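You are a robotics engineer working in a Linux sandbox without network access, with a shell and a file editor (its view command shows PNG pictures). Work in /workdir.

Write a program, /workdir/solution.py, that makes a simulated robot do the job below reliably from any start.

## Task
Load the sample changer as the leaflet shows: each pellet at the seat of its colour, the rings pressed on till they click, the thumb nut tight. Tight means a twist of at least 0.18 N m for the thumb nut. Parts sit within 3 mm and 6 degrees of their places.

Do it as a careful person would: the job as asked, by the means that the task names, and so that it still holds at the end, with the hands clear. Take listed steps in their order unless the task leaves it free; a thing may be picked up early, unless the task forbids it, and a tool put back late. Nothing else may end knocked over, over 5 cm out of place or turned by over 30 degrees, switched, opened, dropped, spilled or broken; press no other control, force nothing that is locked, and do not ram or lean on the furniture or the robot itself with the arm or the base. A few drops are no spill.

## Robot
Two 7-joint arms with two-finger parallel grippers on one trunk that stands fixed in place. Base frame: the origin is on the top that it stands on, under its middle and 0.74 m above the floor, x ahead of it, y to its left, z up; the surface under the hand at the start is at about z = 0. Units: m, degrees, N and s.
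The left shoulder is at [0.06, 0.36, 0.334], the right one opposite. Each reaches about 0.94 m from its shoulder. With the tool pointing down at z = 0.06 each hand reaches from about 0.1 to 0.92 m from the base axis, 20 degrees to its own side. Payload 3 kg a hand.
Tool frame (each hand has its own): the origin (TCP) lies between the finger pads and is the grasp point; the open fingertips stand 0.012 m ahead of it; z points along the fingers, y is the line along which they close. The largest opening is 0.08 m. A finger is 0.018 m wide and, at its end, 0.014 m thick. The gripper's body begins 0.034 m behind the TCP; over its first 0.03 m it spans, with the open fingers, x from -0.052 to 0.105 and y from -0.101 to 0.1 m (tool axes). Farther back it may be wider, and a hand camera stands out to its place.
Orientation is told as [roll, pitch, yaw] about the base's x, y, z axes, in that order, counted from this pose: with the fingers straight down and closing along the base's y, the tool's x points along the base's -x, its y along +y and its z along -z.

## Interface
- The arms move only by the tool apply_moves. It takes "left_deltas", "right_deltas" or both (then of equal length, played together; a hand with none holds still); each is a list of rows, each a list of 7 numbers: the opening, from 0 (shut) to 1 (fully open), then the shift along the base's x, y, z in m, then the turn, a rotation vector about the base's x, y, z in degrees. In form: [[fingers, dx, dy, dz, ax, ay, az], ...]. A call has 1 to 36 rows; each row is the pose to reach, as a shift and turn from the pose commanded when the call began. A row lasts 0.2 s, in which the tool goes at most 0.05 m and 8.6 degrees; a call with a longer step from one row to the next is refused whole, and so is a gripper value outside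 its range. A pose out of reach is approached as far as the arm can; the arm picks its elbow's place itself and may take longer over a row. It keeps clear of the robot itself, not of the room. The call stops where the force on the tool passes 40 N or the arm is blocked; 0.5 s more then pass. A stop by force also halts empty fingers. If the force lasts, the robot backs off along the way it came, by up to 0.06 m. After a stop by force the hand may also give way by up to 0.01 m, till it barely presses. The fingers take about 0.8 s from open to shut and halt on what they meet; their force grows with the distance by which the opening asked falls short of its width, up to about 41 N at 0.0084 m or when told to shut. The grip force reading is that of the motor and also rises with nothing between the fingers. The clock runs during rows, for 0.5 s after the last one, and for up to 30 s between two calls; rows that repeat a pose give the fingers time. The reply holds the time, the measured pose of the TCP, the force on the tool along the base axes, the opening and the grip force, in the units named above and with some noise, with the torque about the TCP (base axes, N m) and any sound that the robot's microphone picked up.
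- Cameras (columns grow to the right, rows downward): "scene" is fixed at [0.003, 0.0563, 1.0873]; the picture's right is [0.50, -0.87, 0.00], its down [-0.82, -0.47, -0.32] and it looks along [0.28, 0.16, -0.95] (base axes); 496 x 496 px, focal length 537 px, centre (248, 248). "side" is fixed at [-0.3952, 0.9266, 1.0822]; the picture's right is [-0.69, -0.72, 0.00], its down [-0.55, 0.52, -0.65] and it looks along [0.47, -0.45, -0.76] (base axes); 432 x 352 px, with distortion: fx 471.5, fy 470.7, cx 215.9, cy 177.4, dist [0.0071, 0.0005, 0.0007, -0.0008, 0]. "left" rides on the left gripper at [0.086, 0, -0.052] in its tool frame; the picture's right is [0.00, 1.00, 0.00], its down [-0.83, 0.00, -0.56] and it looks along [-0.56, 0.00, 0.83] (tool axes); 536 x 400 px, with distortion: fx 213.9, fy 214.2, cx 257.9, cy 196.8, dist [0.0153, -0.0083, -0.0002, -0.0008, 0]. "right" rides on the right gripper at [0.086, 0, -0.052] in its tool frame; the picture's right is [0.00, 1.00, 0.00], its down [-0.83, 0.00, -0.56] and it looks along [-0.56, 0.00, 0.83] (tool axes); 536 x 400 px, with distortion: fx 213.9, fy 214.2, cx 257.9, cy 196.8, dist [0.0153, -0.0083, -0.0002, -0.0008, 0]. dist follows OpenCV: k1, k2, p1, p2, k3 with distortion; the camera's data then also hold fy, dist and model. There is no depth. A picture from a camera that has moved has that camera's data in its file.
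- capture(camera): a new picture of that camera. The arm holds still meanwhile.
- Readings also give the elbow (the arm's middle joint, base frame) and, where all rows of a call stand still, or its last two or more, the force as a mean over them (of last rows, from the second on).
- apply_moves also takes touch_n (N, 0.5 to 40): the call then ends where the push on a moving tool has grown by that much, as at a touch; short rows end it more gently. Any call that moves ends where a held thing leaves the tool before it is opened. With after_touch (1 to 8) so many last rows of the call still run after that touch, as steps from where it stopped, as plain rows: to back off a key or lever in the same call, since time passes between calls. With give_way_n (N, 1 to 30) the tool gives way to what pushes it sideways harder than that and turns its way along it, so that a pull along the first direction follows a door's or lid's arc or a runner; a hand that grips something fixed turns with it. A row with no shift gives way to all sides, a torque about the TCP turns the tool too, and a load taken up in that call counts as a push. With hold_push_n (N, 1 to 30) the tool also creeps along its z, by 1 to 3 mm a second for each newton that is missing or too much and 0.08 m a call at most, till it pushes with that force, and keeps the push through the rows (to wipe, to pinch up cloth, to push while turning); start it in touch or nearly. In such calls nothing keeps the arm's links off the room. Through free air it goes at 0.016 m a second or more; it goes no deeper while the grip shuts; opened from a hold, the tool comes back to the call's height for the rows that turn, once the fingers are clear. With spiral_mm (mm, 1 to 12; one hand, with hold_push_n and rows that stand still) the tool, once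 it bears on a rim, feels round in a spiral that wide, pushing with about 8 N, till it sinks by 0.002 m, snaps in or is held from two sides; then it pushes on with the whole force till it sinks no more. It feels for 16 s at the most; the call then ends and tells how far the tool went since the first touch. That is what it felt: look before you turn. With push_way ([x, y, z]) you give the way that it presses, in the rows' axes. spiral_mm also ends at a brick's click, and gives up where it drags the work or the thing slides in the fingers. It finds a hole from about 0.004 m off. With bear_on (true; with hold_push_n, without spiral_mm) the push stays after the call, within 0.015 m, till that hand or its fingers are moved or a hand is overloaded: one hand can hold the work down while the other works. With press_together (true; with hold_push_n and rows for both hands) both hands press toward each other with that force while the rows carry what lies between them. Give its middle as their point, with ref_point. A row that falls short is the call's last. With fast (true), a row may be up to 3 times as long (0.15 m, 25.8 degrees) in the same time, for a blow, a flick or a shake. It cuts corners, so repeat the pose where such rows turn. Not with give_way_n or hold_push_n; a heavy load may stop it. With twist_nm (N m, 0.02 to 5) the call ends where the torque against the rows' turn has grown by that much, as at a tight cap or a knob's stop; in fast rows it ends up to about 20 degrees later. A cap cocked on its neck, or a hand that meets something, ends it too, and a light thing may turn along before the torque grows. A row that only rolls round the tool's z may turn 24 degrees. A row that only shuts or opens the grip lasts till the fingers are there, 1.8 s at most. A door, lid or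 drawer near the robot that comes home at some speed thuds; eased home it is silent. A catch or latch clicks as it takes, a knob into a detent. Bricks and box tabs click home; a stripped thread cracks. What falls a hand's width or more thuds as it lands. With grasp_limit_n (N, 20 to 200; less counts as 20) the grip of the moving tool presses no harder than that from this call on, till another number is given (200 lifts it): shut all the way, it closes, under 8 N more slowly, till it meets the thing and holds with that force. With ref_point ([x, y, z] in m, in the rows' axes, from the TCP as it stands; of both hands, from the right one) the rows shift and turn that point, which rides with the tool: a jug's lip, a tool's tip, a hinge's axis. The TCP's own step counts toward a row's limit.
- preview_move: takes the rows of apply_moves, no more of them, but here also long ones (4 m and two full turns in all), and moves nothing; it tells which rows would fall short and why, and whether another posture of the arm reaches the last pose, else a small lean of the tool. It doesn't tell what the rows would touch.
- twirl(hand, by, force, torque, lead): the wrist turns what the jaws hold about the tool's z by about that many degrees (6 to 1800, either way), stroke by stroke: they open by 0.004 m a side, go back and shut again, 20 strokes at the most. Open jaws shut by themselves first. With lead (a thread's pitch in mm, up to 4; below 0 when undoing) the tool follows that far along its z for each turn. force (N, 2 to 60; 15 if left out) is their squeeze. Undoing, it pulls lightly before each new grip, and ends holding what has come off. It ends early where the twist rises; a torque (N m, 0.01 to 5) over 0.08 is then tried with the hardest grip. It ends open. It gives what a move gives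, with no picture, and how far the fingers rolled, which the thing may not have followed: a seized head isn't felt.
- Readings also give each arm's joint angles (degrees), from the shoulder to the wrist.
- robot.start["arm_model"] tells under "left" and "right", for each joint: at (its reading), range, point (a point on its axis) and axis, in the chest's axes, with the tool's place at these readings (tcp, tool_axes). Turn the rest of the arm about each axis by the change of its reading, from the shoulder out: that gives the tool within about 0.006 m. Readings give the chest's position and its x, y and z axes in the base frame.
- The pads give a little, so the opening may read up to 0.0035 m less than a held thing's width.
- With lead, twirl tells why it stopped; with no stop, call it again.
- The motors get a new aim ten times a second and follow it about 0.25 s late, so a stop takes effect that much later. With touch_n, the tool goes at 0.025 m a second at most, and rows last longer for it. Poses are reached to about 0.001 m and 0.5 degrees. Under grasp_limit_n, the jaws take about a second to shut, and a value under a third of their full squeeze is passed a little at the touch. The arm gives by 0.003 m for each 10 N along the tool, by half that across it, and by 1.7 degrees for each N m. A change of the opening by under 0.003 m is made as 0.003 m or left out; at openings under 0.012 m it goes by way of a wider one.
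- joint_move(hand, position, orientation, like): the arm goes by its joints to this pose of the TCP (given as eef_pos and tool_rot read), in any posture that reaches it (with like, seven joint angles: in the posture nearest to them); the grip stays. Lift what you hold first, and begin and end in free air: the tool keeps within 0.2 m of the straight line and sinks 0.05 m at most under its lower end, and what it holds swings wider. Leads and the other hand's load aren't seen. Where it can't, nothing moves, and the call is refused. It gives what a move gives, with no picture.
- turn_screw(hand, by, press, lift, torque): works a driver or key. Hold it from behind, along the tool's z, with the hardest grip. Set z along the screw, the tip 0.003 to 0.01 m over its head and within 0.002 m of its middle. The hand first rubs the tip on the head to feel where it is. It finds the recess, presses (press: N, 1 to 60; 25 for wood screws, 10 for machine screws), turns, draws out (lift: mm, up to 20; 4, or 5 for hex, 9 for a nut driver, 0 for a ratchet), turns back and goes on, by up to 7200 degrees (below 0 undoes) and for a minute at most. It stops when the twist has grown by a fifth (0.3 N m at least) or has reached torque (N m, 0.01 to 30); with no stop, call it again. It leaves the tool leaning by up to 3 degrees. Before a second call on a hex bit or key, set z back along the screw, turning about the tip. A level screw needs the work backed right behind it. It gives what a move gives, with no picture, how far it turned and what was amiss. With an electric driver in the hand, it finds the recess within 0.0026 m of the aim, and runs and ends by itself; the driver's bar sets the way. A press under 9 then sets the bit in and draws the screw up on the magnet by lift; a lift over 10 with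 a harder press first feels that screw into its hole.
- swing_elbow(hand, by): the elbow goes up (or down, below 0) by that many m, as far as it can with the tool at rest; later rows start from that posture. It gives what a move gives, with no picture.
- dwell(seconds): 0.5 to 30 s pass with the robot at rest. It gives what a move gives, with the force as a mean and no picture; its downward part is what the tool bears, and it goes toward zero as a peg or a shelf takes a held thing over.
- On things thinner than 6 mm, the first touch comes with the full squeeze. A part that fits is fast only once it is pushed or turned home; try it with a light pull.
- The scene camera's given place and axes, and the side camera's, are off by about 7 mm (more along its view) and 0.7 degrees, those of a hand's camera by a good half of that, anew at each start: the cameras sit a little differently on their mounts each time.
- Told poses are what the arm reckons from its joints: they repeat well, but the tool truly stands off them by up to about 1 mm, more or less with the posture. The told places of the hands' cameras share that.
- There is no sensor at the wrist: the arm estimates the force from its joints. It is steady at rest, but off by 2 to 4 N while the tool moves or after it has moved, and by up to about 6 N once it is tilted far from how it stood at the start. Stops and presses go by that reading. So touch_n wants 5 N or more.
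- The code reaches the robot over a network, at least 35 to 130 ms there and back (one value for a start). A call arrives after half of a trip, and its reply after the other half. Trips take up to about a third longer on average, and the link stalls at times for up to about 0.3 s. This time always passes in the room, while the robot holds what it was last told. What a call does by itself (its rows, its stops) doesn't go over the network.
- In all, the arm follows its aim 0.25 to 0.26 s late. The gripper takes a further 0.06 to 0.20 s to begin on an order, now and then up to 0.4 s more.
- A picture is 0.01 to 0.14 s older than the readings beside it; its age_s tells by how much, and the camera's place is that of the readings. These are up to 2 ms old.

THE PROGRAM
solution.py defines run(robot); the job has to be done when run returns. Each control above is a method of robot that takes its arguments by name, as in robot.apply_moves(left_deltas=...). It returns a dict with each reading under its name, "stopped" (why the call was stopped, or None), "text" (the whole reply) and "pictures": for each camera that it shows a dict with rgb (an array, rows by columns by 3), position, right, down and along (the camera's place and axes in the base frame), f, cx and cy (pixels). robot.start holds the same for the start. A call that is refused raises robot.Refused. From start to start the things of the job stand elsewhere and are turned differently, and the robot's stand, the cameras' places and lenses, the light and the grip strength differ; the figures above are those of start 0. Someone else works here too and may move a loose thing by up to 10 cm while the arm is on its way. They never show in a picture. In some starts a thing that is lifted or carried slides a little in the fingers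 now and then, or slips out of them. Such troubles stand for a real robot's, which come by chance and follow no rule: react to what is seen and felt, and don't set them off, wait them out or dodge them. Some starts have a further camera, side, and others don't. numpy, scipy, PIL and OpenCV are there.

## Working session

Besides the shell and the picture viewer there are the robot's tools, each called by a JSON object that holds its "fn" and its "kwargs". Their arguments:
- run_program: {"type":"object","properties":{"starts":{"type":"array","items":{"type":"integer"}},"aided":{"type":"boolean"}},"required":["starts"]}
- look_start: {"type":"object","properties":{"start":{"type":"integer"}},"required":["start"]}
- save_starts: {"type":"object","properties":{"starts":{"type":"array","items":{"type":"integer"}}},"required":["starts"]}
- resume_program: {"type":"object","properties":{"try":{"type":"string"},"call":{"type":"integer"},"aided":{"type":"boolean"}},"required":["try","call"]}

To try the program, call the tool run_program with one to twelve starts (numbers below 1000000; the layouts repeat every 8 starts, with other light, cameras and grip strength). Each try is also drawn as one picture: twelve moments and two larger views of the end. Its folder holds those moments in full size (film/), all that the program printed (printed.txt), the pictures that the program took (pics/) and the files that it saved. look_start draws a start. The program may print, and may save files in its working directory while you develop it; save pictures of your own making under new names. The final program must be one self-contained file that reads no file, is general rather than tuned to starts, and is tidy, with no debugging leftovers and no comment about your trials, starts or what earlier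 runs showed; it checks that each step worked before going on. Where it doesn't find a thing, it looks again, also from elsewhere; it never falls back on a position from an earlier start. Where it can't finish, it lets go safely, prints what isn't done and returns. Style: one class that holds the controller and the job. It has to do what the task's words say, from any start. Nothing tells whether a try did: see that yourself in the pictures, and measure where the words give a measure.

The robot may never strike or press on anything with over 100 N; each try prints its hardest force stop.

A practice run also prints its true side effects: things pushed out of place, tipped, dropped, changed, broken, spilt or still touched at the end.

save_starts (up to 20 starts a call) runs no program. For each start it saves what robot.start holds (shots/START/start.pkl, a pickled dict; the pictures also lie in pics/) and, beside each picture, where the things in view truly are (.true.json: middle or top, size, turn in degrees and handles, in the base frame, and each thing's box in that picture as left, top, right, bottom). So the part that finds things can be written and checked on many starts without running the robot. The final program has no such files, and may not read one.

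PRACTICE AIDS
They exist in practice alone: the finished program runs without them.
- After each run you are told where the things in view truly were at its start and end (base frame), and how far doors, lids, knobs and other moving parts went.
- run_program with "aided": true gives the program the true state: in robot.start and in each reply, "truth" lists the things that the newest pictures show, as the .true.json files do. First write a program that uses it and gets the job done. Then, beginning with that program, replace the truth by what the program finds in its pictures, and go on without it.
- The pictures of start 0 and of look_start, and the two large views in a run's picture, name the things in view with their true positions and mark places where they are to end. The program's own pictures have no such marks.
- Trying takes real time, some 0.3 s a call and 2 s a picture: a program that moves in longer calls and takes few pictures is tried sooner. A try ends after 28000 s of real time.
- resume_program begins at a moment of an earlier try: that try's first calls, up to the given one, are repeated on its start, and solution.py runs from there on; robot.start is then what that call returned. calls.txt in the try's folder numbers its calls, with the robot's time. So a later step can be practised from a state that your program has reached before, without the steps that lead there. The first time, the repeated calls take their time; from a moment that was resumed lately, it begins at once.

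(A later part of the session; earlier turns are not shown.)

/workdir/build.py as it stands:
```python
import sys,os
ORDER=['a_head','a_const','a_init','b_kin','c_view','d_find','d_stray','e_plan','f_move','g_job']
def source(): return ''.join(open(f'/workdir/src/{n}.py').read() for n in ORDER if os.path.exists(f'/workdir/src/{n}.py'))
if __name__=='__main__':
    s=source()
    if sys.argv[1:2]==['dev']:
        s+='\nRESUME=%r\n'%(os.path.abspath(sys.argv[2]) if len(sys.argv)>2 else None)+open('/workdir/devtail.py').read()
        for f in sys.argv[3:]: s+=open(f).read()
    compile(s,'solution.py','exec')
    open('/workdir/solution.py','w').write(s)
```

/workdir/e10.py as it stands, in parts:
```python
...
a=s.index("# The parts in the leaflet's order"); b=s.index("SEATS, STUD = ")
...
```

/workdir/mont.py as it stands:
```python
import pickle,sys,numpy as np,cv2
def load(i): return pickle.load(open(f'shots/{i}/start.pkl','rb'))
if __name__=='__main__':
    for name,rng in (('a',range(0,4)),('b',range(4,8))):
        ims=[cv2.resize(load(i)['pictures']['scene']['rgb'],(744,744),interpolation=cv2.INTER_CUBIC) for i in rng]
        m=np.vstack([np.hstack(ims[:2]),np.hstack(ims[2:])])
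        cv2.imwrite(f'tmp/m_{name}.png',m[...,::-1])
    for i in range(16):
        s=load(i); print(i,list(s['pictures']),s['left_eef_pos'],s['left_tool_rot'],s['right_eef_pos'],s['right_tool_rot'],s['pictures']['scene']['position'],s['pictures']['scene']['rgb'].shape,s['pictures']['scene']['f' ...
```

```bash
cd /workdir && cat src/f_move.py | sed -n 1,272p
```

```text
    # ---------------------------------------------------------------- moving

    def move(self, arm, pos=None, rot=None, step=0.03, **options):
        """Takes the tool along a straight line, in rows of about a step at the most; gives the reply."""
        shift = np.zeros(3) if pos is None else pos - arm.pos
        turn = np.zeros(3) if rot is None else Rotation.from_matrix(rot @ arm.rot.T).as_rotvec(degrees=True)
        count = min(int(max(np.linalg.norm(shift) / step, np.linalg.norm(turn) / 6)) + 1, 36)
        rows = np.c_[np.full(count, arm.fingers), np.outer(np.arange(1, count + 1) / count, np.r_[shift, turn])]
        reply = self.read(self.robot.apply_moves(**{arm.name + "_deltas": rows.tolist()}, **options))
        self.check_hold(arm, reply)
        return reply

    def reach(self, arm, pos, rot=None, within=0.002, **options):
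        """Moves the tool to a place and makes up for what it falls short; tells whether it is there."""
        for _ in range(3):
            stopped = self.move(arm, pos, rot, **options)["stopped"]
            if stopped or np.linalg.norm(arm.pos - pos) < within:
                break
        return np.linalg.norm(arm.pos - pos) < max(within, 0.002)

    def set_fingers(self, arm, width):
        arm.fingers = min(width / FULL_OPENING, 1.0)
        self.move(arm)

    def check_hold(self, arm, reply):
        """Raises if the part has left the fingers, and marks where to look for it."""
        if arm.held and (arm.width < arm.held.width - 0.008 or "left the" in str(reply["stopped"])):
            held, arm.held = arm.held, None
            self.miss(held.kind, held.colour, arm.pos)
            raise RuntimeError(f"the {held.kind} slipped out of the fingers")

    def travel(self, arm, goals, costs):
        """Brings an arm by joint moves to one of some postures, a cheap one if it can; tells whether it got there."""
        picked = []
        costs = costs + 0.5 * self.distances(goals, arm.q[None])[:, 0]
        for i in np.argsort(costs):
            if len(picked) < 16 and (self.distances(goals[i:i + 1], goals[picked]) > 0.25).all():
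                picked.append(i)
        goals, costs = goals[picked], 2 * costs[picked] - self.distances(goals[picked], arm.q[None])[:, 0]
        for _ in range(3 if picked else 0):
            good = costs < costs[0] + 3
            path = (self.route(arm, goals[good], costs[good], 0.35 if arm.held else 0.7, 14)
                    or self.route(arm, goals, costs, 1.0, 50))
            if path is None:
                return False
            legs = []
            for first, second in zip([arm.q] + path, path):
                count = 1 + int((abs(second - first) / np.r_[[0.7] * 6, 2.2]).max())
                legs += list(np.linspace(first, second, count + 1)[1:])
            if all(self.swing(arm, q) for q in legs):
                return True
            costs = costs + 4 * (self.distances(goals, path[-1][None])[:, 0] < 0.3)
            goals, costs = goals[np.argsort(costs)], np.sort(costs)
        return False

    def swing(self, arm, q):
        """One joint move, or rows along the same way if that is refused; tells whether it ended as asked."""
        pos, rot = self.tool_pose(arm, q[None])
        angles = Rotation.from_matrix(rot[0] @ TOOL_DOWN).as_euler("xyz", degrees=True)
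        try:
            reply, leeway = self.robot.joint_move(hand=arm.name, position=pos[0].tolist(), orientation=angles.tolist(),
                                                  like=np.degrees(q).tolist()), 0.2
        except self.robot.Refused:
            count = min(2 + int(abs(q - arm.q).sum() / 0.07), 36)
            places, turns = self.tool_pose(arm, np.linspace(arm.q, q, count + 1)[1:])
            turns = Rotation.from_matrix(turns @ arm.rot.T).as_rotvec(degrees=True)
            rows = np.c_[np.full(count, arm.fingers), places - arm.pos, turns]
            reply, leeway = self.robot.apply_moves(**{arm.name + "_deltas": rows.tolist()}), 0.45
        self.check_hold(arm, self.read(reply))
        return not reply["stopped"] and abs(arm.q - q).max() < leeway and np.linalg.norm(arm.pos - pos[0]) < 0.012

    def free_stations(self, arm, lowest):
        q = self.stations(arm)
        q = q[self.tool_pose(arm, q)[0][:, 2] > lowest]
        spare, gap = self.gaps(arm, q, FULL_OPENING, arm.held)
        return q[(spare > 0.025) & (gap > 0.03) & (self.distances(q, arm.shunned) > 0.3).all(1)]

    def make_way(self, arm, needed):
        """Sends the other arm to wait high up, away from the changer and from some postures that this one needs."""
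        idle = self.other(arm)
        q = np.vstack([idle.q, self.free_stations(idle, 0.26)])
        centres, radii = self.balls(idle, q)
        busy = np.linspace(arm.shoulder, np.r_[self.changer.pose[:2], 0.15], 5)
        busy = np.vstack([busy, busy + 0.3 * UP, np.linspace(arm.shoulder, [0, 0, 0.3], 3)])
        room = self.ball_gap(centres[:, ELBOW_BALL:], radii[ELBOW_BALL:], busy, 0)
        own, sizes = self.body(arm, needed, FULL_OPENING, arm.held)
        spare = self.ball_gap(centres, self.padded(radii), own.reshape(-1, 3), np.tile(sizes, len(needed)))
        costs = 25 * (0.3 - room).clip(0) + 200 * (0.04 - spare).clip(0) + 0.5 * self.strain(idle, q)
        if costs[0] > costs.min() + 1.5 or spare[0] < min(0.015, spare.max() - 0.005):
            self.travel(idle, q[1:], costs[1:])

    def go(self, arm, ways):
        """Brings an arm to the upper end of one of the best of some approaches."""
        idle = self.other(arm)
        costs = ways.cost + 0.5 * self.distances(ways.top, arm.q[None])[:, 0]
        for attempt in range(3 if len(costs) else 0):
            best = costs.argmin()
            ends = np.array([ways.top[best], ways.bottom[best]])
            sweep = np.vstack([np.linspace(arm.q, ends[0], 6), ends[1]])
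            if attempt or self.arm_gap(idle, *self.body(arm, sweep, FULL_OPENING, arm.held)).min() < 0.04:
                self.make_way(arm, ends)
            clear = np.minimum(*(self.arm_gap(idle, *self.body(arm, q, arm.width, arm.held))
                                 for q in (ways.top, ways.bottom))) > 0
            if self.travel(arm, ways.top[clear], ways.cost[clear]):
                return
            costs += 5 * (self.distances(ways.top, ends[:1])[:, 0] < 0.6)
        self.shun(arm, ways.top[np.argsort(ways.cost)[:6]])
        raise RuntimeError(f"the {arm.name} arm finds no free way")

    # ---------------------------------------------------------------- looking

    def look(self, camera):
        if camera in HANDS:
            self.check_hold(self.arms[camera], self.read(self.robot.dwell(seconds=0.5)))
        return self.make_view(camera, self.robot.capture(camera=camera)["pictures"][camera])

    def suspect(self, place):
        """Marks the table round a place as worth a new look."""
        apart = np.linalg.norm(self.cells[:, :2] - place[:2], axis=1)
        self.unseen = 0.1 * self.unseen + np.exp(-(apart / 0.11) ** 2) + 0.02 * np.exp(-apart / 0.3)

    def miss(self, kind, colour, place, site=None):
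        """Notes that a part has gone astray near a place, or doesn't show at the site where it was put."""
        self.missing.append(Bag(kind=kind, colour=colour, place=place.copy(), site=site, duds=np.zeros((0, 3))))
        self.disturbed |= np.linalg.norm(place[:2] - self.changer.pose[:2]) < PLATE_RADIUS + 0.04
        self.suspect(place)

    def prospect(self, arm, q):
        """The chances that the hand's camera would have in a posture."""
        pos, rot = self.tool_pose(arm, q[None])
        view = Bag(**vars(arm.lens), tool_pos=pos[0], tool_rot=rot[0])
        self.pose_camera(view, arm.calibration)
        posts = [[0, 0, 0.04, 0.9]] + [[*each.shoulder[:2], 0.08, 0.42] for each in self.arms.values()]
        return self.chances(view) * ~self.screened(view.pos, self.cells, posts)

    def look_elsewhere(self, lowest=0.15):
        """Takes a hand's camera to where it shows the most of what is unseen; gives the view."""
        options = []
        for arm in self.arms.values():
            q = self.free_stations(arm, lowest)[:250]
            gains = np.array([self.prospect(arm, each) @ self.unseen for each in q])
            away = self.distances(q, arm.q[None])[:, 0]
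            gains *= self.random.uniform(0.85, 1, len(q)) * (away > 0.2) / (1 + 0.15 * away)
            options += [(gains[i], arm, q[i]) for i in np.argsort(-gains)[:3]]
        for _, arm, q in sorted(options, key=lambda option: -option[0]):
            if self.travel(arm, q[None], np.zeros(1)):
                self.unseen *= 1 - 0.4 * self.prospect(arm, q)
                return self.look(arm.name)
            self.shun(arm, q)
        raise RuntimeError("no camera can be brought to a new place")

    def survey(self):
        """Finds the wall, the leaflet, the changer and the loose parts."""
        pictures = self.robot.start["pictures"]
        views = [self.make_view(name, picture) for name, picture in pictures.items()]
        self.find_wall(views)
        for view in views:
            if view.name in HANDS:
                arm = self.arms[view.name]
                arm.lens = Bag(name=view.name, focal=view.focal, centre=view.centre, dist=view.dist,
                               clear=np.ones_like(view.clear))
                self.reach(arm, np.r_[arm.pos[:2], max(arm.pos[2], 0.34)], within=0.01)
        sightings = []
        for count in range(18):
            views.append(self.look_elsewhere(0.33))
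            self.unseen *= 1 - self.chances(views[-1])
            sightings.append(self.spot_changer(views[-1]))
            if count % 3 == 2:
                views += [self.look(name) for name in pictures if name not in HANDS]
                sightings.append(self.spot_changer(views[-1]))
            if count >= 5 and any(sightings):
                self.find_leaflet(views)
                if self.leaflet is not None:
                    break
        else:
            raise RuntimeError("the leaflet or the changer isn't to be seen")
        self.changer = max(filter(None, sightings), key=lambda seen: seen.support)
        self.find_wall(views)
        for view in sorted(views, key=lambda view: view.name in HANDS):
            self.take_stock(view)
        for arm in self.arms.values():
            self.attempt(self.calibrate_hand, arm)
        for _ in range(3):
            if all(sum(part.kind == kind for part in self.parts) >= len(self.sites_of(kind)) for kind in SHAPES):
                break
            self.take_stock(self.look_elsewhere())

    def viewpoints(self, arm, place, earlier=()):
        """Postures from which the hand's camera shows a place and its surroundings, as approaches with no way down.

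        Those cost more that are like some earlier views.
        """
        offsets = np.vstack([np.zeros(3), self.circle(0.04, 0, 5)[0], self.circle(0.08, 0.02, 7)[0]])
        centre = np.r_[place[:2], 0]
        spots = np.vstack([centre + offsets + z * UP for z in (0.145, 0.19)])
        q = np.vstack([self.rolled(arm, self.postures(arm, spot, TOOL_DOWN, 0.6), 25) for spot in spots])
        ways = self.descents(arm, q, np.zeros(3), FULL_OPENING, arm.held)
        if len(ways.top):
            pos, rot = self.tool_pose(arm, ways.top)
            ahead, aside = np.einsum("nj,njk->kn", centre - pos, rot)[:2] * [[-1], [1]]
            ways.cost += (np.hypot(ahead + 0.015, 0.7 * aside) / 0.05) ** 2
            ways.cost += 5 * (self.gaps(arm, ways.top, FULL_OPENING, arm.held, working=True)[1] < 0.025)
            for view in earlier:
                ways.cost += 4 * np.exp(3 * (rot[:, :, 0] @ view.tool_rot[:, 0] - 1))
                ways.cost += 1.5 * np.exp(-(np.linalg.norm(pos - view.tool_pos, axis=1) / 0.04) ** 2)
                ways.cost += view.name == arm.name
        return ways

    def cheapest(self, options):
        """Of the approaches that each arm has, by its name, the arm and the approaches that suit best."""
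        def cost(arm):
            ways = options[arm.name]
            return (ways.cost + 0.5 * self.distances(ways.top, arm.q[None])[:, 0]).min(initial=np.inf)

        arm = min(self.arms.values(), key=cost)
        return arm, options[arm.name]

    def look_at(self, place, earlier=()):
        """Takes a hand's camera close to a place, on another side than in some earlier views; gives the view."""
        arm, ways = self.cheapest({name: self.viewpoints(arm, place, earlier) for name, arm in self.arms.items()})
        if not len(ways.cost):
            self.suspect(place)
            return self.look_elsewhere()
        if not arm.held:
            self.set_fingers(arm, FULL_OPENING)
        self.go(arm, ways)
        return self.look(arm.name)

    def calibrate_hand(self, arm):
        """Looks at the changer from four sides to learn how the camera sits on this hand."""
        views, given = [], arm.calibration
        for _ in range(12):
            self.go(arm, self.viewpoints(arm, self.changer.pose, views))
            before, view = self.changer.pose, self.look(arm.name)
            if not self.follow_changer(view):
                self.search_changer(arm)
                continue
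            view.seats = self.image_of_changer(view, self.changer.pose, self.seat_centres() + SEAT_TOP * UP)
            moved = np.linalg.norm(self.changer.pose[:2] - before[:2]) > 0.03
            views = [view] if moved else views[-3:] + [view]
            if len(views) == 4:
                pose = self.calibrate(arm, views, self.changer.pose)
                checks = [self.fit_changer(view, pose) for view in views]
                if all(support > 0.5 and np.linalg.norm(fit[:2] - pose[:2]) < 0.001 for fit, support in checks):
                    self.changer.pose, arm.calibrated = pose, True
                    return self.take_stock(view)
                arm.calibration = given
        raise RuntimeError(f"the {arm.name} hand's camera doesn't show the changer well")

    def follow_changer(self, view, within=0.15):
        """Measures the changer anew; tells whether the view shows it."""
        pose, support = self.fit_changer(view, np.r_[self.changer.pose[:3], 0])
        if support < 0.55 or not self.arms[view.name].calibrated:
            seen = self.spot_changer(view, self.changer.pose, within)
            if seen is not None and seen.support > support - 0.1:
                seen.pose[2] += seen.colours.index(self.changer.colours[0]) * 2 * np.pi / 5
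                pose, support = self.fit_changer(view, seen.pose)
        if support > 0.4:
            self.changer.pose = pose
        return support > 0.4

    def search_changer(self, arm):
        """Looks for the changer from elsewhere, when it doesn't show from where this arm is."""
        self.shun(arm, arm.q)
        self.suspect(self.changer.pose)
        for _ in range(8):
            view = self.look_elsewhere(0.25)
            if self.follow_changer(view, 0.4):
                return
            self.unseen *= 1 - self.chances(view)
        raise RuntimeError("the changer isn't to be seen")
```

```bash
cd /workdir && ls runs/041_start1006/pics | grep png | tr '\n' ' ' | cut -c1-1800; cat > t50.py <<'E'
import sys,glob,cv2,numpy as np
run=sys.argv[1]; lo,hi=int(sys.argv[2]),int(sys.argv[3]); cols=int(sys.argv[4]); sc=float(sys.argv[5])
ims=[]
for f in sorted(glob.glob(f'runs/{run}/pics/*.png'),key=lambda f:int(f.split('/')[-1].split('_')[0])):
    n=int(f.split('/')[-1].split('_')[0])
    if lo<=n<=hi:
        im=cv2.resize(cv2.imread(f),(int(536*sc),int(400*sc)),interpolation=cv2.INTER_AREA); cv2.putText(im,f.split('/')[-1][:-4],(3,14),0,.5,(0,255,255),1); ims.append(im)
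while len(ims)%cols: ims.append(ims[0]*0)
cv2.imwrite('tmp/a.png',np.vstack([np.hstack(ims[i:i+cols]) for i in range(0,len(ims),cols)])); print(len(ims))
E
rm -f tmp/a.png; python t50.py 041_start1006 129 262 5 0.6
```

```text
000_left.png 000_right.png 000_scene.png 000_side.png 006_left.png 011_right.png 016_left.png 017_scene.png 018_side.png 021_right.png 028_right.png 033_left.png 034_scene.png 035_side.png 040_left.png 044_left.png 048_left.png 053_left.png 065_right.png 069_right.png 077_right.png 084_right.png 090_right.png 094_right.png 1002_right.png 1012_right.png 1019_right.png 101_left.png 1029_right.png 1034_right.png 1038_right.png 1043_right.png 1052_right.png 1060_left.png 1068_right.png 1076_right.png 107_left.png 1085_left.png 1092_right.png 1101_right.png 1105_right.png 1110_right.png 1114_right.png 1120_right.png 112_left.png 1130_right.png 1134_right.png 1138_right.png 1141_right.png 1145_right.png 1149_left.png 1152_right.png 1159_left.png 1164_right.png 1168_right.png 1172_right.png 1180_left.png 1183_right.png 1187_left.png 1192_right.png 1196_right.png 1203_left.png 1208_right.png 120_left.png 1212_right.png 1216_right.png 1220_right.png 1228_right.png 1237_right.png 1244_right.png 1251_left.png 1266_right.png 1270_right.png 1279_right.png 1282_right.png 1287_right.png 128_left.png 1290_left.png 1293_right.png 1296_right.png 1300_left.png 1305_right.png 1314_right.png 1319_right.png 1328_right.png 1332_right.png 1344_right.png 1347_right.png 1350_right.png 1353_right.png 1357_left.png 135_left.png 1363_right.png 1367_right.png 1371_right.png 1375_left.png 1378_right.png 1381_right.png 1384_left.png 1387_right.png 1390_right.png 1393_left.png 1396_right.png 139_left.png 1400_left.png 1406_right.png 1409_right.png 1412_left.png 1418_right.png 1421_right.png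 1425_left.png 1431_right.png 1434_right.png 1438_left.png 1443_right.png 1447_right.png 1451_left.png 1456_right.png 1460_right.png 1463_left.png 1468_right.png 1471_right.png 1475_left.png 1479_right.png 1487_right
20
```

View /workdir/tmp/a.png

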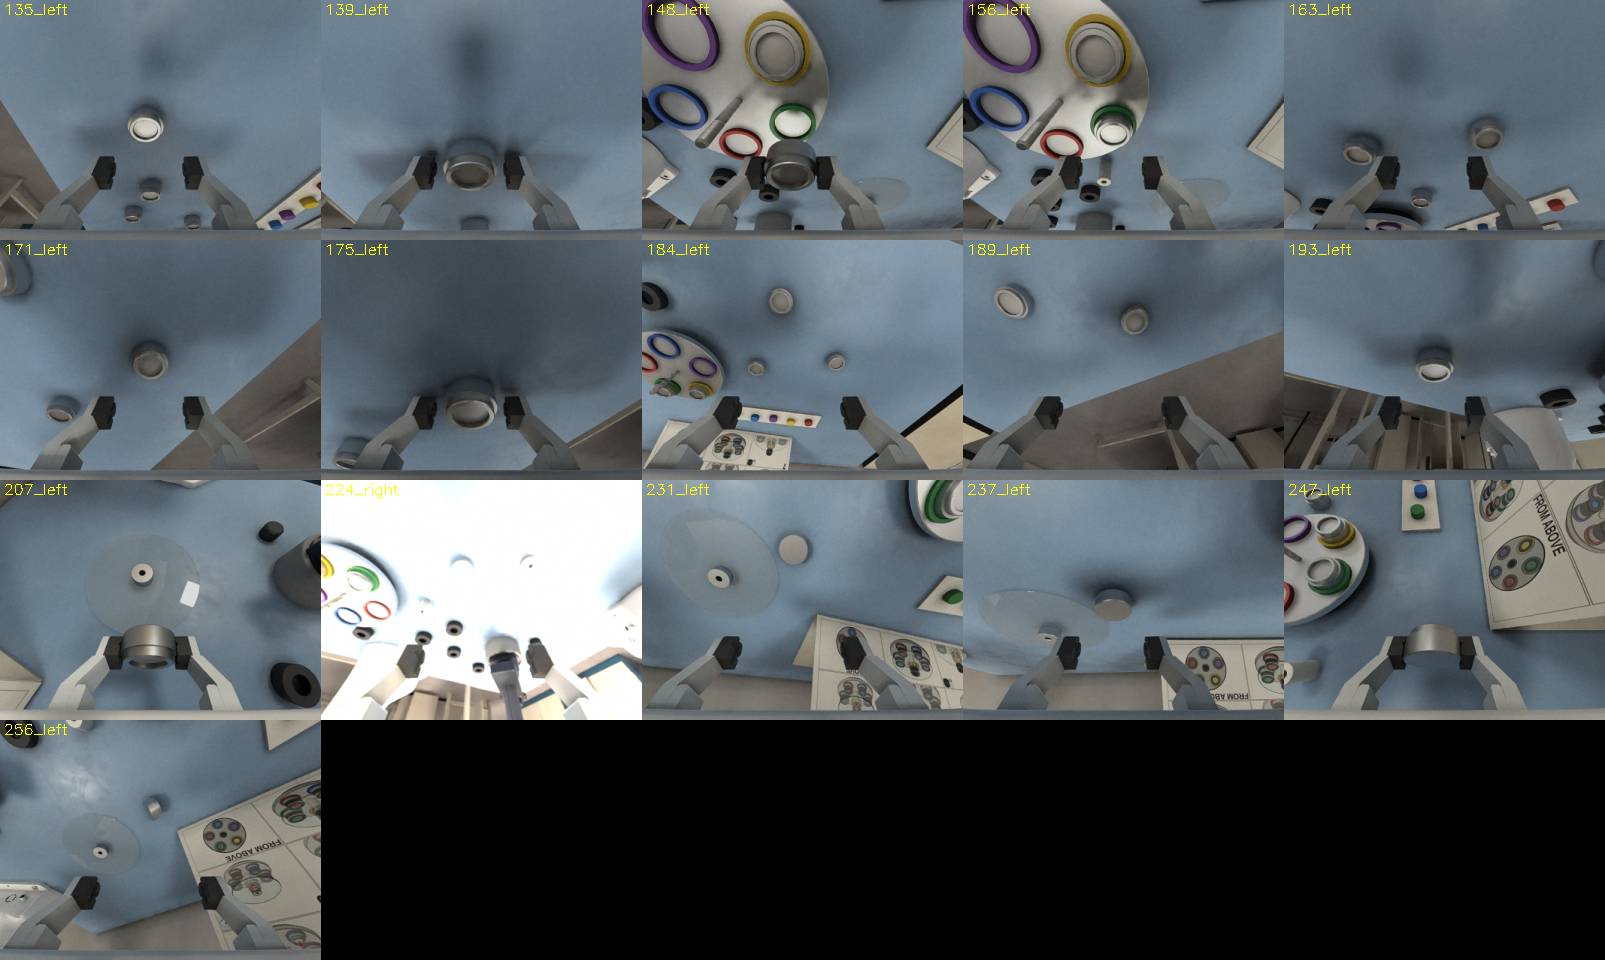

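```bash
cd /workdir && rm -f tmp/a.png; python t50.py 041_start1006 256 400 6 0.5
```

```text
30
```

View /workdir/tmp/a.png

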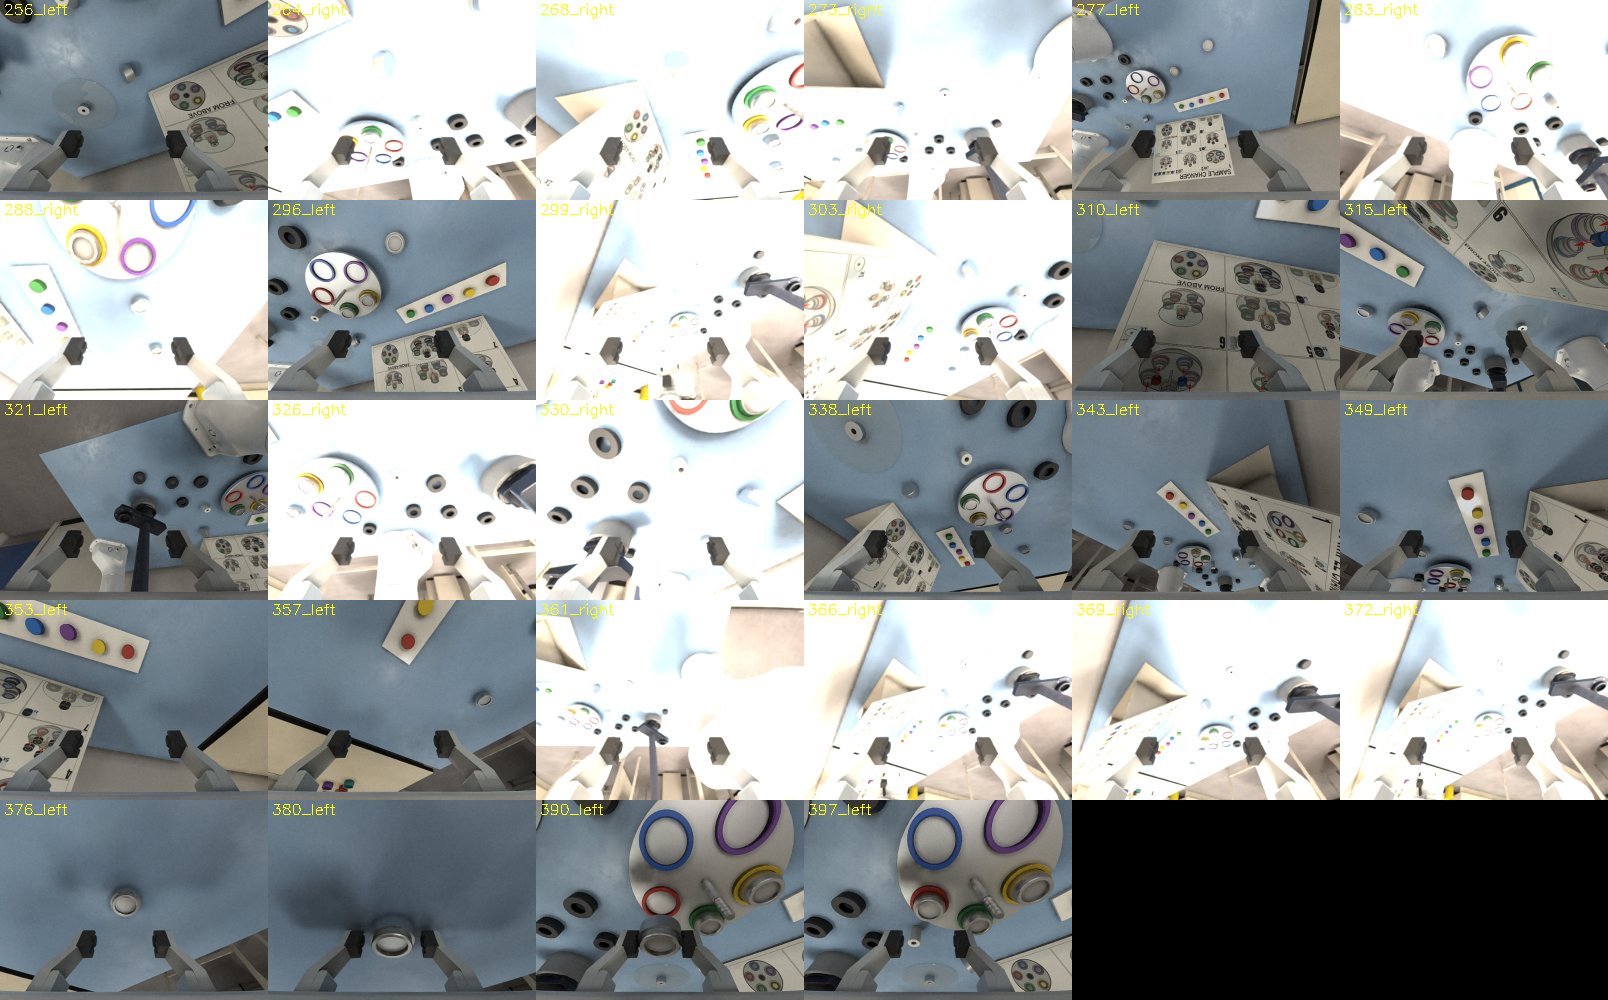

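```bash
cd /workdir && rm -f tmp/a.png; python t50.py 041_start1006 400 680 8 0.4
```

```text
48
```

View /workdir/tmp/a.png

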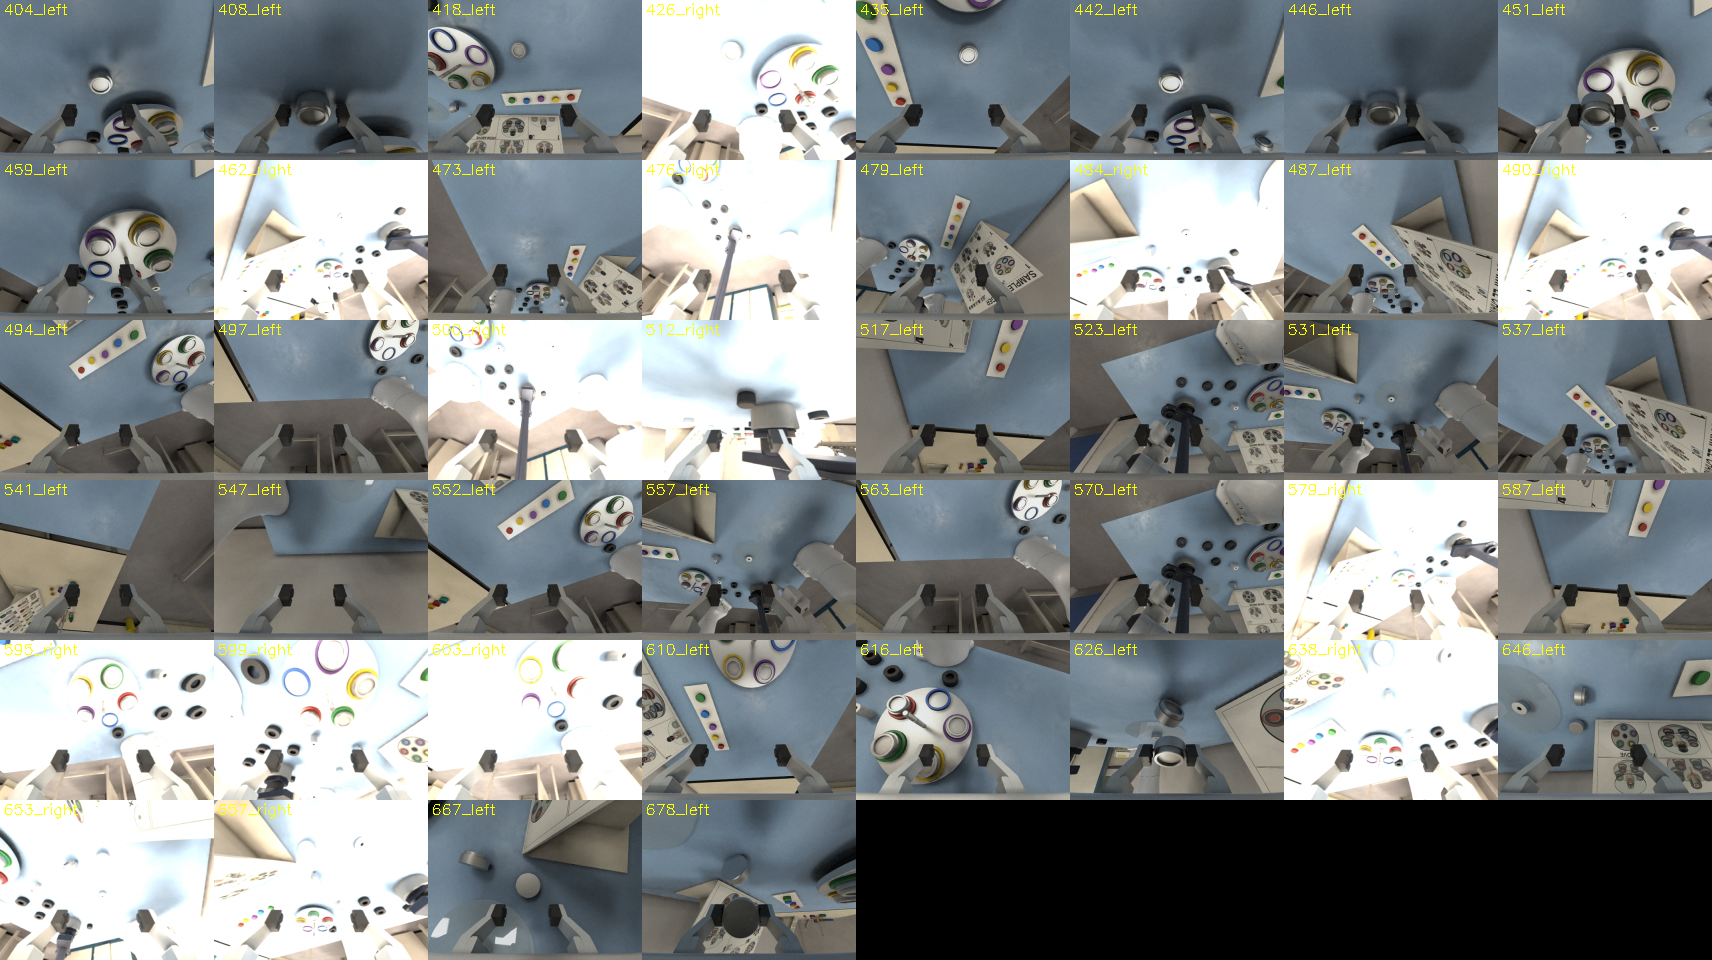

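```bash
cd /workdir && cat > t51.py <<'E'
import glob,cv2,numpy as np,os
for run in sorted(glob.glob('runs/0[34]*')):
    out=[]
    for cam in ('left','right'):
        fs=sorted(glob.glob(f'{run}/pics/*_{cam}.png'))
        if len(fs)<8: break
        fs=fs[::max(1,len(fs)//12)]
        ims=[cv2.imread(f)[:240] for f in fs]
        out.append((np.mean([(i.min(2)>243).mean() for i in ims]),np.median([np.median(i) for i in ims])))
    else:
        if max(o[0] for o in out)>0.03 or min(o[1] for o in out)<60: print(run,np.round(out,2).tolist())
        continue
print(len(glob.glob('runs/0[34]*')))
E
python t51.py; cat rp.py | head -60; cat src/c_view.py | sed -n 1,140p
```

```text
runs/039_start318 [[0.0, 152.0], [0.04, 182.0]]
runs/040_start1006 [[0.0, 120.0], [0.7, 255.0]]
runs/041_start1006 [[0.0, 118.0], [0.73, 255.0]]
56
"""replay helpers"""
from lib import *
import re,os
def records(run):
    out=[]
    with open(f'/workdir/runs/{run}/rec.pkl','rb') as f:
        while True:
            try: out.append(pickle.load(f))
            except EOFError: return out
def dec(o):
    if not isinstance(o,dict): return o
    o=dict(o);o['pictures']={k:dict(p,rgb=cv2.imdecode(p['rgb'],1)) for k,p in o.get('pictures',{}).items()};return o
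def state(run,n):
    ns=sorted(int(re.findall(r'state(\d+)',f)[0]) for f in glob.glob(f'/workdir/runs/{run}/state*.pkl'))
    m=max([k for k in ns if k<=n] or [ns[0]])
    J=SampleChangerJob.__new__(SampleChangerJob);vars(J).update(pickle.load(open(f'/workdir/runs/{run}/state{m}.pkl','rb')))
    return J,m
_R={}
def recs(run):
    if run not in _R: _R.clear();_R[run]=records(run)
    return _R[run]
def view_at(run,n,held=None):
    R=recs(run);J,m=state(run,n);J.robot=Bag(start=dec(R[0][2]),Refused=RuntimeError)
    for k in range(max(n-12,0),n+1):
        if isinstance(R[k][2],dict): J.read(R[k][2])
    cam=R[n][1]['camera']
    if held is not None: J.arms[cam].held=held
    return J,J.make_view(cam,dec(R[n][2])['pictures'][cam])
def crop(J,v,im,p,half=70,sc=3):
    c=J.project(v,np.array(p,float)).astype(int);im=np.pad(im,((half*sc,)*2,(half*sc,)*2,(0,0)));return im[c[1]*sc:(c[1]+2*half)*sc,c[0]*sc:(c[0]+2*half)*sc]

    # ---------------------------------------------------------------- pictures

    @staticmethod
    def white_balance(rgb):
        """Channel gains that make grey things grey, from the two commonest tints: grey and the blue top."""
        logs = np.log(cv2.GaussianBlur(rgb.astype(np.float32), (0, 0), 1.5).reshape(-1, 3) + 4)
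        tint = logs[:, 2] - logs[:, 0]
        casts = np.arange(-0.3, 0.3, 0.005)
        sample = tint[::7, None]
        grey = np.exp(-((sample - casts) / 0.04) ** 2).mean(0)
        blue = np.exp(-((sample - casts - TABLE_TINT) / 0.06) ** 2).mean(0)
        cast = casts[np.argmax(np.log(grey + 0.004) + np.log(blue + 0.004) - ((casts + 0.04) / 0.2) ** 2)]
        neutral = np.median(logs[abs(tint - cast) < 0.05] - logs[abs(tint - cast) < 0.05, 1:2], axis=0)
        return np.exp(neutral.mean() - neutral).astype(np.float32)

    @staticmethod
    def camera_axes(picture):
        u, _, vt = np.linalg.svd(np.array([picture["right"], picture["down"], picture["along"]]).T)
        return u @ vt

    def make_view(self, name, picture):
        """A picture with its camera's pose, its edges, its blown-out pixels and those that the robot doesn't hide."""
        if name not in self.gains:
            self.gains[name] = self.white_balance(picture["rgb"])
        image = picture["rgb"].astype(np.float32) * self.gains[name]
        view = Bag(name=name, image=image, smooth=cv2.GaussianBlur(image, (0, 0), 0.7),
                   pos=np.array(picture["position"]), rot=self.camera_axes(picture),
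                   focal=np.array([picture["f"], picture.get("fy", picture["f"])]),
                   centre=np.array([picture["cx"], picture["cy"]]) - 0.5,
                   dist=np.array(picture.get("dist", np.zeros(5))))
        if name in HANDS:
            arm = self.arms[name]
            view.tool_pos, view.tool_rot = arm.pos.copy(), view.rot @ arm.mount_rot.T
            self.pose_camera(view, arm.calibration)
        view.flow = self.edge_field(view.smooth)
        view.glare = minimum_filter(picture["rgb"].min(2) > 243, 3).astype(np.float32)
        view.clear = self.unhidden(view, *self.robot_balls(name))
        for arm in self.arms.values():
            if arm.held:
                load = self.load_balls(arm.held, sheet=False)
                view.clear *= self.unhidden(view, arm.pos + load[:, :3] @ arm.rot.T, load[:, 3])
        return view

    def close_up(self, view):
        """A hand's view for what is between its fingers, which nothing but these can hide."""
        fingers = self.finger_balls(self.arms[view.name].width, fine=True)
        clear = self.unhidden(view, view.tool_pos + fingers[:, :3] @ view.tool_rot.T, fingers[:, 3])
        return Bag(**vars(view) | {"clear": clear})

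    def pose_camera(self, view, calibration):
        """Sets a hand camera's pose from the tool's, with a small shift and turn of the camera on its mount."""
        arm = self.arms[view.name]
        view.pos = view.tool_pos + view.tool_rot @ (arm.mount_pos + calibration[:3])
        view.rot = view.tool_rot @ Rotation.from_rotvec(calibration[3:]).as_matrix() @ arm.mount_rot

    @staticmethod
    def edge_field(image, floor=EDGE_FLOOR):
        """Per pixel a complex number: twice the gradient's angle, and a length that tends to 1 on edges."""
        root = np.sqrt(image.clip(0) + 6)
        grad = cv2.Sobel(root, -1, 1, 0, scale=1 / 8) + 1j * cv2.Sobel(root, -1, 0, 1, scale=1 / 8)
        field = (grad ** 2).sum(2)
        return (field / (abs(field) + floor ** 2)).astype(np.complex64)

    @staticmethod
    def project(view, points):
        """Pixel column and row of points; far outside the picture for those beside or behind the camera."""
        local = (points - view.pos) @ view.rot
        depth = np.maximum(local[..., 2], 1e-6)
        x, y = local[..., 0] / depth, local[..., 1] / depth
        x, y = x.clip(-2, 2), y.clip(-2, 2)
        k1, k2, p1, p2, k3 = view.dist
        r2 = x * x + y * y
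        scale = 1 + r2 * (k1 + r2 * (k2 + r2 * k3))
        bent = np.stack([x * scale + 2 * p1 * x * y + p2 * (r2 + 2 * x * x),
                         y * scale + p1 * (r2 + 2 * y * y) + 2 * p2 * x * y], -1)
        return np.where(local[..., 2:] > 1e-6, bent * view.focal + view.centre, -100.0)

    @staticmethod
    def rays(view, pixels):
        matrix = np.array([[view.focal[0], 0, view.centre[0]], [0, view.focal[1], view.centre[1]], [0, 0, 1]])
        flat = cv2.undistortPoints(np.array(pixels, float).reshape(-1, 1, 2), matrix, view.dist)[:, 0]
        rays = np.c_[flat, np.ones(len(flat))] @ view.rot.T
        return rays / np.linalg.norm(rays, axis=1)[:, None]

    @staticmethod
    def sample(image, pixels):
        """Interpolated values of an image at an array of pixels; zero outside."""
        if np.iscomplexobj(image):
            pair = SampleChangerJob.sample(image.view(np.float32).reshape(image.shape + (2,)), pixels)
            return pair[..., 0] + 1j * pair[..., 1]
        flat = pixels.reshape(-1, 2).astype(np.float32)
        padded = np.vstack([flat, np.zeros((-len(flat) % 1024 or 1024, 2), np.float32)]).reshape(-1, 1024, 2)
        values = cv2.remap(image, padded, None, cv2.INTER_LINEAR)
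        return values.reshape((-1,) + image.shape[2:])[:len(flat)].reshape(pixels.shape[:-1] + image.shape[2:])

    def robot_balls(self, camera):
        """Centres and radii of balls round all of the robot that can get in a camera's way."""
        centres, radii = [STAND_BALLS[:, :3]], [STAND_BALLS[:, 3]]
        for arm in self.arms.values():
            own = arm.name == camera
            body, size = self.balls(arm, arm.q[None])
            fingers = self.finger_balls(arm.width, fine=own)
            keep = slice(WRIST_BALL if own else None)
            centres += [body[0, keep], arm.foot[:, :3], arm.pos + fingers[:, :3] @ arm.rot.T]
            radii += [size[keep], arm.foot[:, 3], fingers[:, 3]]
        return np.vstack(centres), np.concatenate(radii)

    def unhidden(self, view, centres, radii):
        """1 for the pixels in which none of the balls stands in front of what may stand on the table, else 0."""
        centres = centres - view.pos
        outside = np.linalg.norm(centres, axis=1) > radii + 0.005
        centres, radii = centres[outside], radii[outside]
        rows, cols = view.image.shape[:2]
        grid = np.stack(np.meshgrid(np.arange(1.5, cols, 4), np.arange(1.5, rows, 4)), -1)
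        rays = self.rays(view, grid)
        along = rays @ centres.T
        chords = radii ** 2 + along ** 2 - (centres ** 2).sum(1)
        heights = view.pos[2] + (along - np.sqrt(chords.clip(0))) * rays[:, 2:]
        hidden = ((along > 0) & (chords > 0) & ((heights > 0.026) | (along < 0.14))).any(1)
        clear = cv2.resize((~hidden).reshape(grid.shape[:2]).astype(np.float32), None, fx=4, fy=4)[:rows, :cols]
        clear[:2] = clear[-2:] = clear[:, :2] = clear[:, -2:] = 0
        return np.ascontiguousarray(clear)

    @staticmethod
    def finger_balls(width, fine=False):
        """Balls that enclose both fingers at an opening, in the tool frame."""
        balls = (FINGER_OUTLINE if fine else FINGER_BALLS) + [0, width / 2, 0, 0]
        return np.vstack([balls, balls * [1, -1, 1, 1]])

    @staticmethod
    def grid(centre, half, step, z):
        """Points of a level square; the first index runs along y, the second along x."""
        line = np.arange(-half, half + step / 2, step)
        x, y = np.meshgrid(centre[0] + line, centre[1] + line)
        return np.stack([x, y, np.full_like(x, z)], -1)

    @staticmethod
    def grain(view, points):
        """The length on a level surface that one pixel spans at these points, along the line of sight."""
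```

```bash
cd /workdir && sed -n 272,290p src/g_job.py; cat lib.py | head -30; cat devtail.py | head -80; head -c 1500 runs/039_start318/log.txt; nproc
```

```text
        held, shape = arm.held, SHAPES[arm.held.kind]
        held.tries += 1
        if held.stray or held.tries > 3 or not self.line_up(arm, held.site):
            return self.set_aside(arm)
        pos, rot = self.tool_for(arm, held.grip, self.place_of(held.kind, held.site))
        top, start, clicks = arm.pos.copy(), arm.q, self.clicks
        entry = pos + (shape.entry - shape.rest) * UP
        if not self.come_down(arm, entry + 0.003 * UP, rot):
            self.shun(arm, start)
            self.reach(arm, top)
            raise RuntimeError(f"the {held.kind} didn't get down to its place")
        if held.kind == "nut":
            home = self.start_thread(arm, entry)
        else:
            home = self.lower(arm, pos, 0.0045 if held.kind == "ring" else 0.002)
        if not home and self.clicks == clicks:
            self.reach(arm, np.r_[arm.pos[:2], top[2]], step=0.01)
            raise RuntimeError(f"the {held.kind} didn't go home")
        if held.kind == "ring" and self.clicks == clicks:
import sys;sys.path.insert(0,'/workdir')
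import build,pickle,time,json,glob
open('/workdir/tmp/cur.py','w').write(build.source())
exec(compile(build.source(),'/workdir/tmp/cur.py','exec'))
from show import tile,up,lab
from mont import load
from truth import truth
np.set_printoptions(suppress=True,linewidth=200,precision=4)
RUNS=[48,1,2,3,12,29,14,15]
def job(i):
    return SampleChangerJob(Bag(start=load(i),Refused=RuntimeError))
def start_views(J): return [J.make_view(n,p) for n,p in J.robot.start['pictures'].items()]
def log_views(J,run):
    out=[]
    for l in pickle.load(open(f'/workdir/runs/{run}/log.pkl','rb')):
        J.read(l['state']);v=J.make_view(l['cam'],l['pic']);v.tag=l['tag'];out.append(v)
    return out
def u8(v,mask=True):
    im=v.image.copy()
    if mask: im[...,0]+=60*(1-v.clear)
    return im.clip(0,255).astype(np.uint8)
def line(J,v,im,P,col,sc=1,closed=False):
    P=np.array(P,float)
    uv=J.project(v,P)
    for a,b in zip(uv[:-1],uv[1:]):
        if min(a.min(),b.min())>-50 and abs(a-b).max()<150: cv2.line(im,tuple(int(x) for x in((a+.5)*sc-.5)*16),tuple(int(x) for x in((b+.5)*sc-.5)*16),col,1,cv2.LINE_AA,4)
def poly(P,n=30):
    P=np.array(P,float);return np.vstack([np.linspace(a,b,n) for a,b in zip(P,np.roll(P,-1,0))])
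def draw_room(J,v,im):
    T=J.table;a,b=np.array(TABLE_SIZE)/2


# ======== development harness ========
import pickle as _pk, time as _tm, traceback as _tb, os as _os
np.set_printoptions(suppress=True, linewidth=250, precision=4)
_LOG = [None]
def _w(*a):
    if _LOG[0]: print(*a, file=_LOG[0], flush=True)
def _f(x, d=0):
    if isinstance(x, Bag):
        if hasattr(x, 'shoulder'): return x.name
        if hasattr(x, 'image'): return 'view%s' % getattr(x, 'n', '')
        if hasattr(x, 'top'): return 'ways(%d,%s)' % (len(x.cost), np.round(x.cost.min(initial=99), 1))
        return '{' + ' '.join('%s=%s' % (k, _f(v)) for k, v in vars(x).items()) + '}'
    if isinstance(x, np.ndarray): return str(np.round(x, 4)).replace('\n', '') if x.size < 11 else 'arr%s' % (x.shape,)
    if isinstance(x, (list, tuple)): return '(' + ', '.join(_f(v) for v in x[:7]) + ')'
    if isinstance(x, (float, np.floating)): return '%.4g' % x
    return str(x)[:200]
class _Rec:
    def __init__(s, robot):
        s.r = robot; s.start = robot.start; s.Refused = robot.Refused; s.n = 0; s.pics = 0
        s.f = open('rec.pkl', 'wb') if type(robot).__name__ != 'Replay' else None
        s.dump('start', {}, robot.start)
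    def dump(s, name, kw, o):
        if s.f is None: return
        if isinstance(o, dict):
            o = dict(o); o['pictures'] = {k: dict(p, rgb=cv2.imencode('.png', p['rgb'])[1]) for k, p in o.get('pictures', {}).items()}
        _pk.dump((name, kw, o), s.f); s.f.flush()
    def __getattr__(s, name):
        def call(**kw):
            s.n += 1; t = _tm.time()
            try: o = getattr(s.r, name)(**kw)
            except s.Refused as e:
                s.dump(name, kw, str(e)); _w('   #%d %s REFUSED %s' % (s.n, name, e)); raise
            s.dump(name, kw, o)
            h = kw.get('hand') or ('left' if 'left_deltas' in kw else 'right' if 'right_deltas' in kw else None)
            if h:
                rows = kw.get(h + '_deltas')
                a = ('n%d g%.2f d%s' % (len(rows), rows[-1][0], np.round(np.array(rows[-1][1:4]) * 1e3, 1)) if rows else
                     'dq%s' % np.round(np.array(o[h + '_joint angles']) - kw['like']).astype(int) if 'like' in kw else '')
                opt = {k: v for k, v in kw.items() if k not in ('hand', h + '_deltas', 'like', 'position', 'orientation')}
                ex = {k: v for k, v in o.items() if not k.startswith(('left_', 'right_', 'chest')) and k not in ('text', 'time', 'pictures', 'stopped', 'truth') and 'allow' not in k}
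                _w('   #%d t%.0f r%.1f %s %s %s %s -> %s %s F%s w%.4f %s %s' % (s.n, o['time'], _tm.time() - t, name[:5], h[0], a, opt or '',
                   np.round(np.array(o[h + '_eef_pos']) * 1e3, 1), np.array(o[h + '_tool_rot']), np.array(o[h + '_ft_force']), o[h + '_gripper_width'], 'STOP ' + str(o['stopped']) if o['stopped'] else '', ex or ''))
            return o
        return call
def _wrap(name, enter=False):
    fn = getattr(SampleChangerJob, name, None)
    if fn is None: return
    def g(self, *a, **k):
        t = _tm.process_time()
        if enter: _w('>', name, _f(a))
        try: r = fn(self, *a, **k)
        except RuntimeError as e:
            _w('!', name, e); raise
        if name == 'look': r.n = self.robot.n; return r
        if name == 'take_stock':
            _w(' =', name, _f(a), a[0].name, {k: sum(p.kind == k for p in self.parts) for k in SHAPES}); return r
        if name == 'survey':
            _w(' = table', _f(self.table), 'leaflet', _f(self.leaflet), 'changer', _f(self.changer))
            for p in self.parts: _w('     ', _f(p))
        if name == 'calibrate': _w('     cal', _f(a[0].calibration))
        if name == 'route' and r is not None: return r
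        if not enter or r is not None: _w(' =', name, '' if enter else _f(a[:2]), '->', _f(r) if name != 'route' else r and len(r), 'cpu%.1f' % (_tm.process_time() - t))
        return r
    setattr(SampleChangerJob, name, g)
for _n in 'survey take place set_aside calibrate_hand tighten press_ring search_changer make_way look_elsewhere look_at make_room slide_changer slide_back recover rescue review lay_down'.split(): _wrap(_n, True)
for _n in 'look take_stock choose fit_part fit_changer measure_grip calibrate route inspect find_stray'.split(): _wrap(_n)
_attempt = SampleChangerJob.attempt
def _att(self, action, *a):
    def act(*a):
        try: action(*a)
        except ValueError: _w(_tb.format_exc()); raise
    return _attempt(self, act, *a)
SampleChangerJob.attempt = _att
_choose = SampleChangerJob.choose
def _saving(self, *a):
    if self.robot.f is not None:
        _pk.dump({k: v for k, v in vars(self).items() if k not in ('robot', 'survey', 'place')}, open('state%d.pkl' % self.robot.n, 'wb'))
        _w('state', self.robot.n)
> survey ()
   #1 t2 r1.0 apply r n3 g1.00 d[ 0.   0.  64.1]  -> [559.2   7.6 340.4] [0. 0. 0.] F[-0.8 -0.3 -0.8] w0.0801  
   #2 t3 r0.4 apply l n1 g1.00 d[ 0.  0. 20.]  -> [370.6 493.6 340. ] [ 0.  -0.1  0. ] F[ 1.5  0.1 -1.1] w0.0801  
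> look_elsewhere (0.33)
   #3 t6 r1.9 joint r dq[ 9  0 -9  0 -1  0  1]  -> [425.   57.7 423.8] [  0.1  -0.3 -31.8] F[-0.7  0.  -0.7] w0.0801  
 = look_elsewhere  -> view5 cpu2.3
> look_elsewhere (0.33)
   #6 t12 r1.7 joint l dq[0 0 0 0 0 0 0]  -> [454.3 531.8 396.1] [  0.    0.2 132.6] F[-0.6 -0.2 -0.9] w0.0801  
 = look_elsewhere  -> view8 cpu0.5
> look_elsewhere (0.33)
   #9 t17 r1.6 joint r dq[ 1  0 -1  0  0  0  0]  -> [277.4  42.6 423.9] [-0.8  0.9 77.8] F[ 0.5  0.3 -1.1] w0.0801  
   #10 t20 r1.6 joint r dq[ 2  0 -2  0 -1  0  1]  -> [163.9 -11.1 398.9] [   0.     0.1 -174.9] F[ 0.2  0.4 -0.5] w0.0801  
 = look_elsewhere  -> view12 cpu0.5
> look_elsewhere (0.33)
   #15 t24 r1.7 joint l dq[0 0 0 0 0 0 0]  -> [534.1 521.3 416.5] [-3.8  5.6 85.5] F[-0.2 -1.   1.2] w0.0801  
   #16 t26 r0.8 joint l dq[-15   0  16   0  -1   0   1]  -> [618.3 498.4 394.1] [ 0.2 -0.1 41.4] F[-1.   0.3  0.1] w0.0801  
   #17 t27 r0.5 joint l dq[-15   0  16   0  -1   0   1]  -> [618.1 498.5 394.1] [ 0.1 -0.1 41.5] F[-1.1  0.3  0.1] w0.0801  
   #18 t29 r0.7 joint l dq[-15   0  16   0  -1   0   1]  -> [618.1 498.5 394.1] [ 0.1 -0.1 41.5] F[-1.   0.4  0.2] w0.0801  
   #19 t31 r1.0 joint l dq[ 4  0 -4  0  1  0 -1]  -> [636.3 438.9 350.9] [ -0.5   3.5 -37. ] F[-0.2 2
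```

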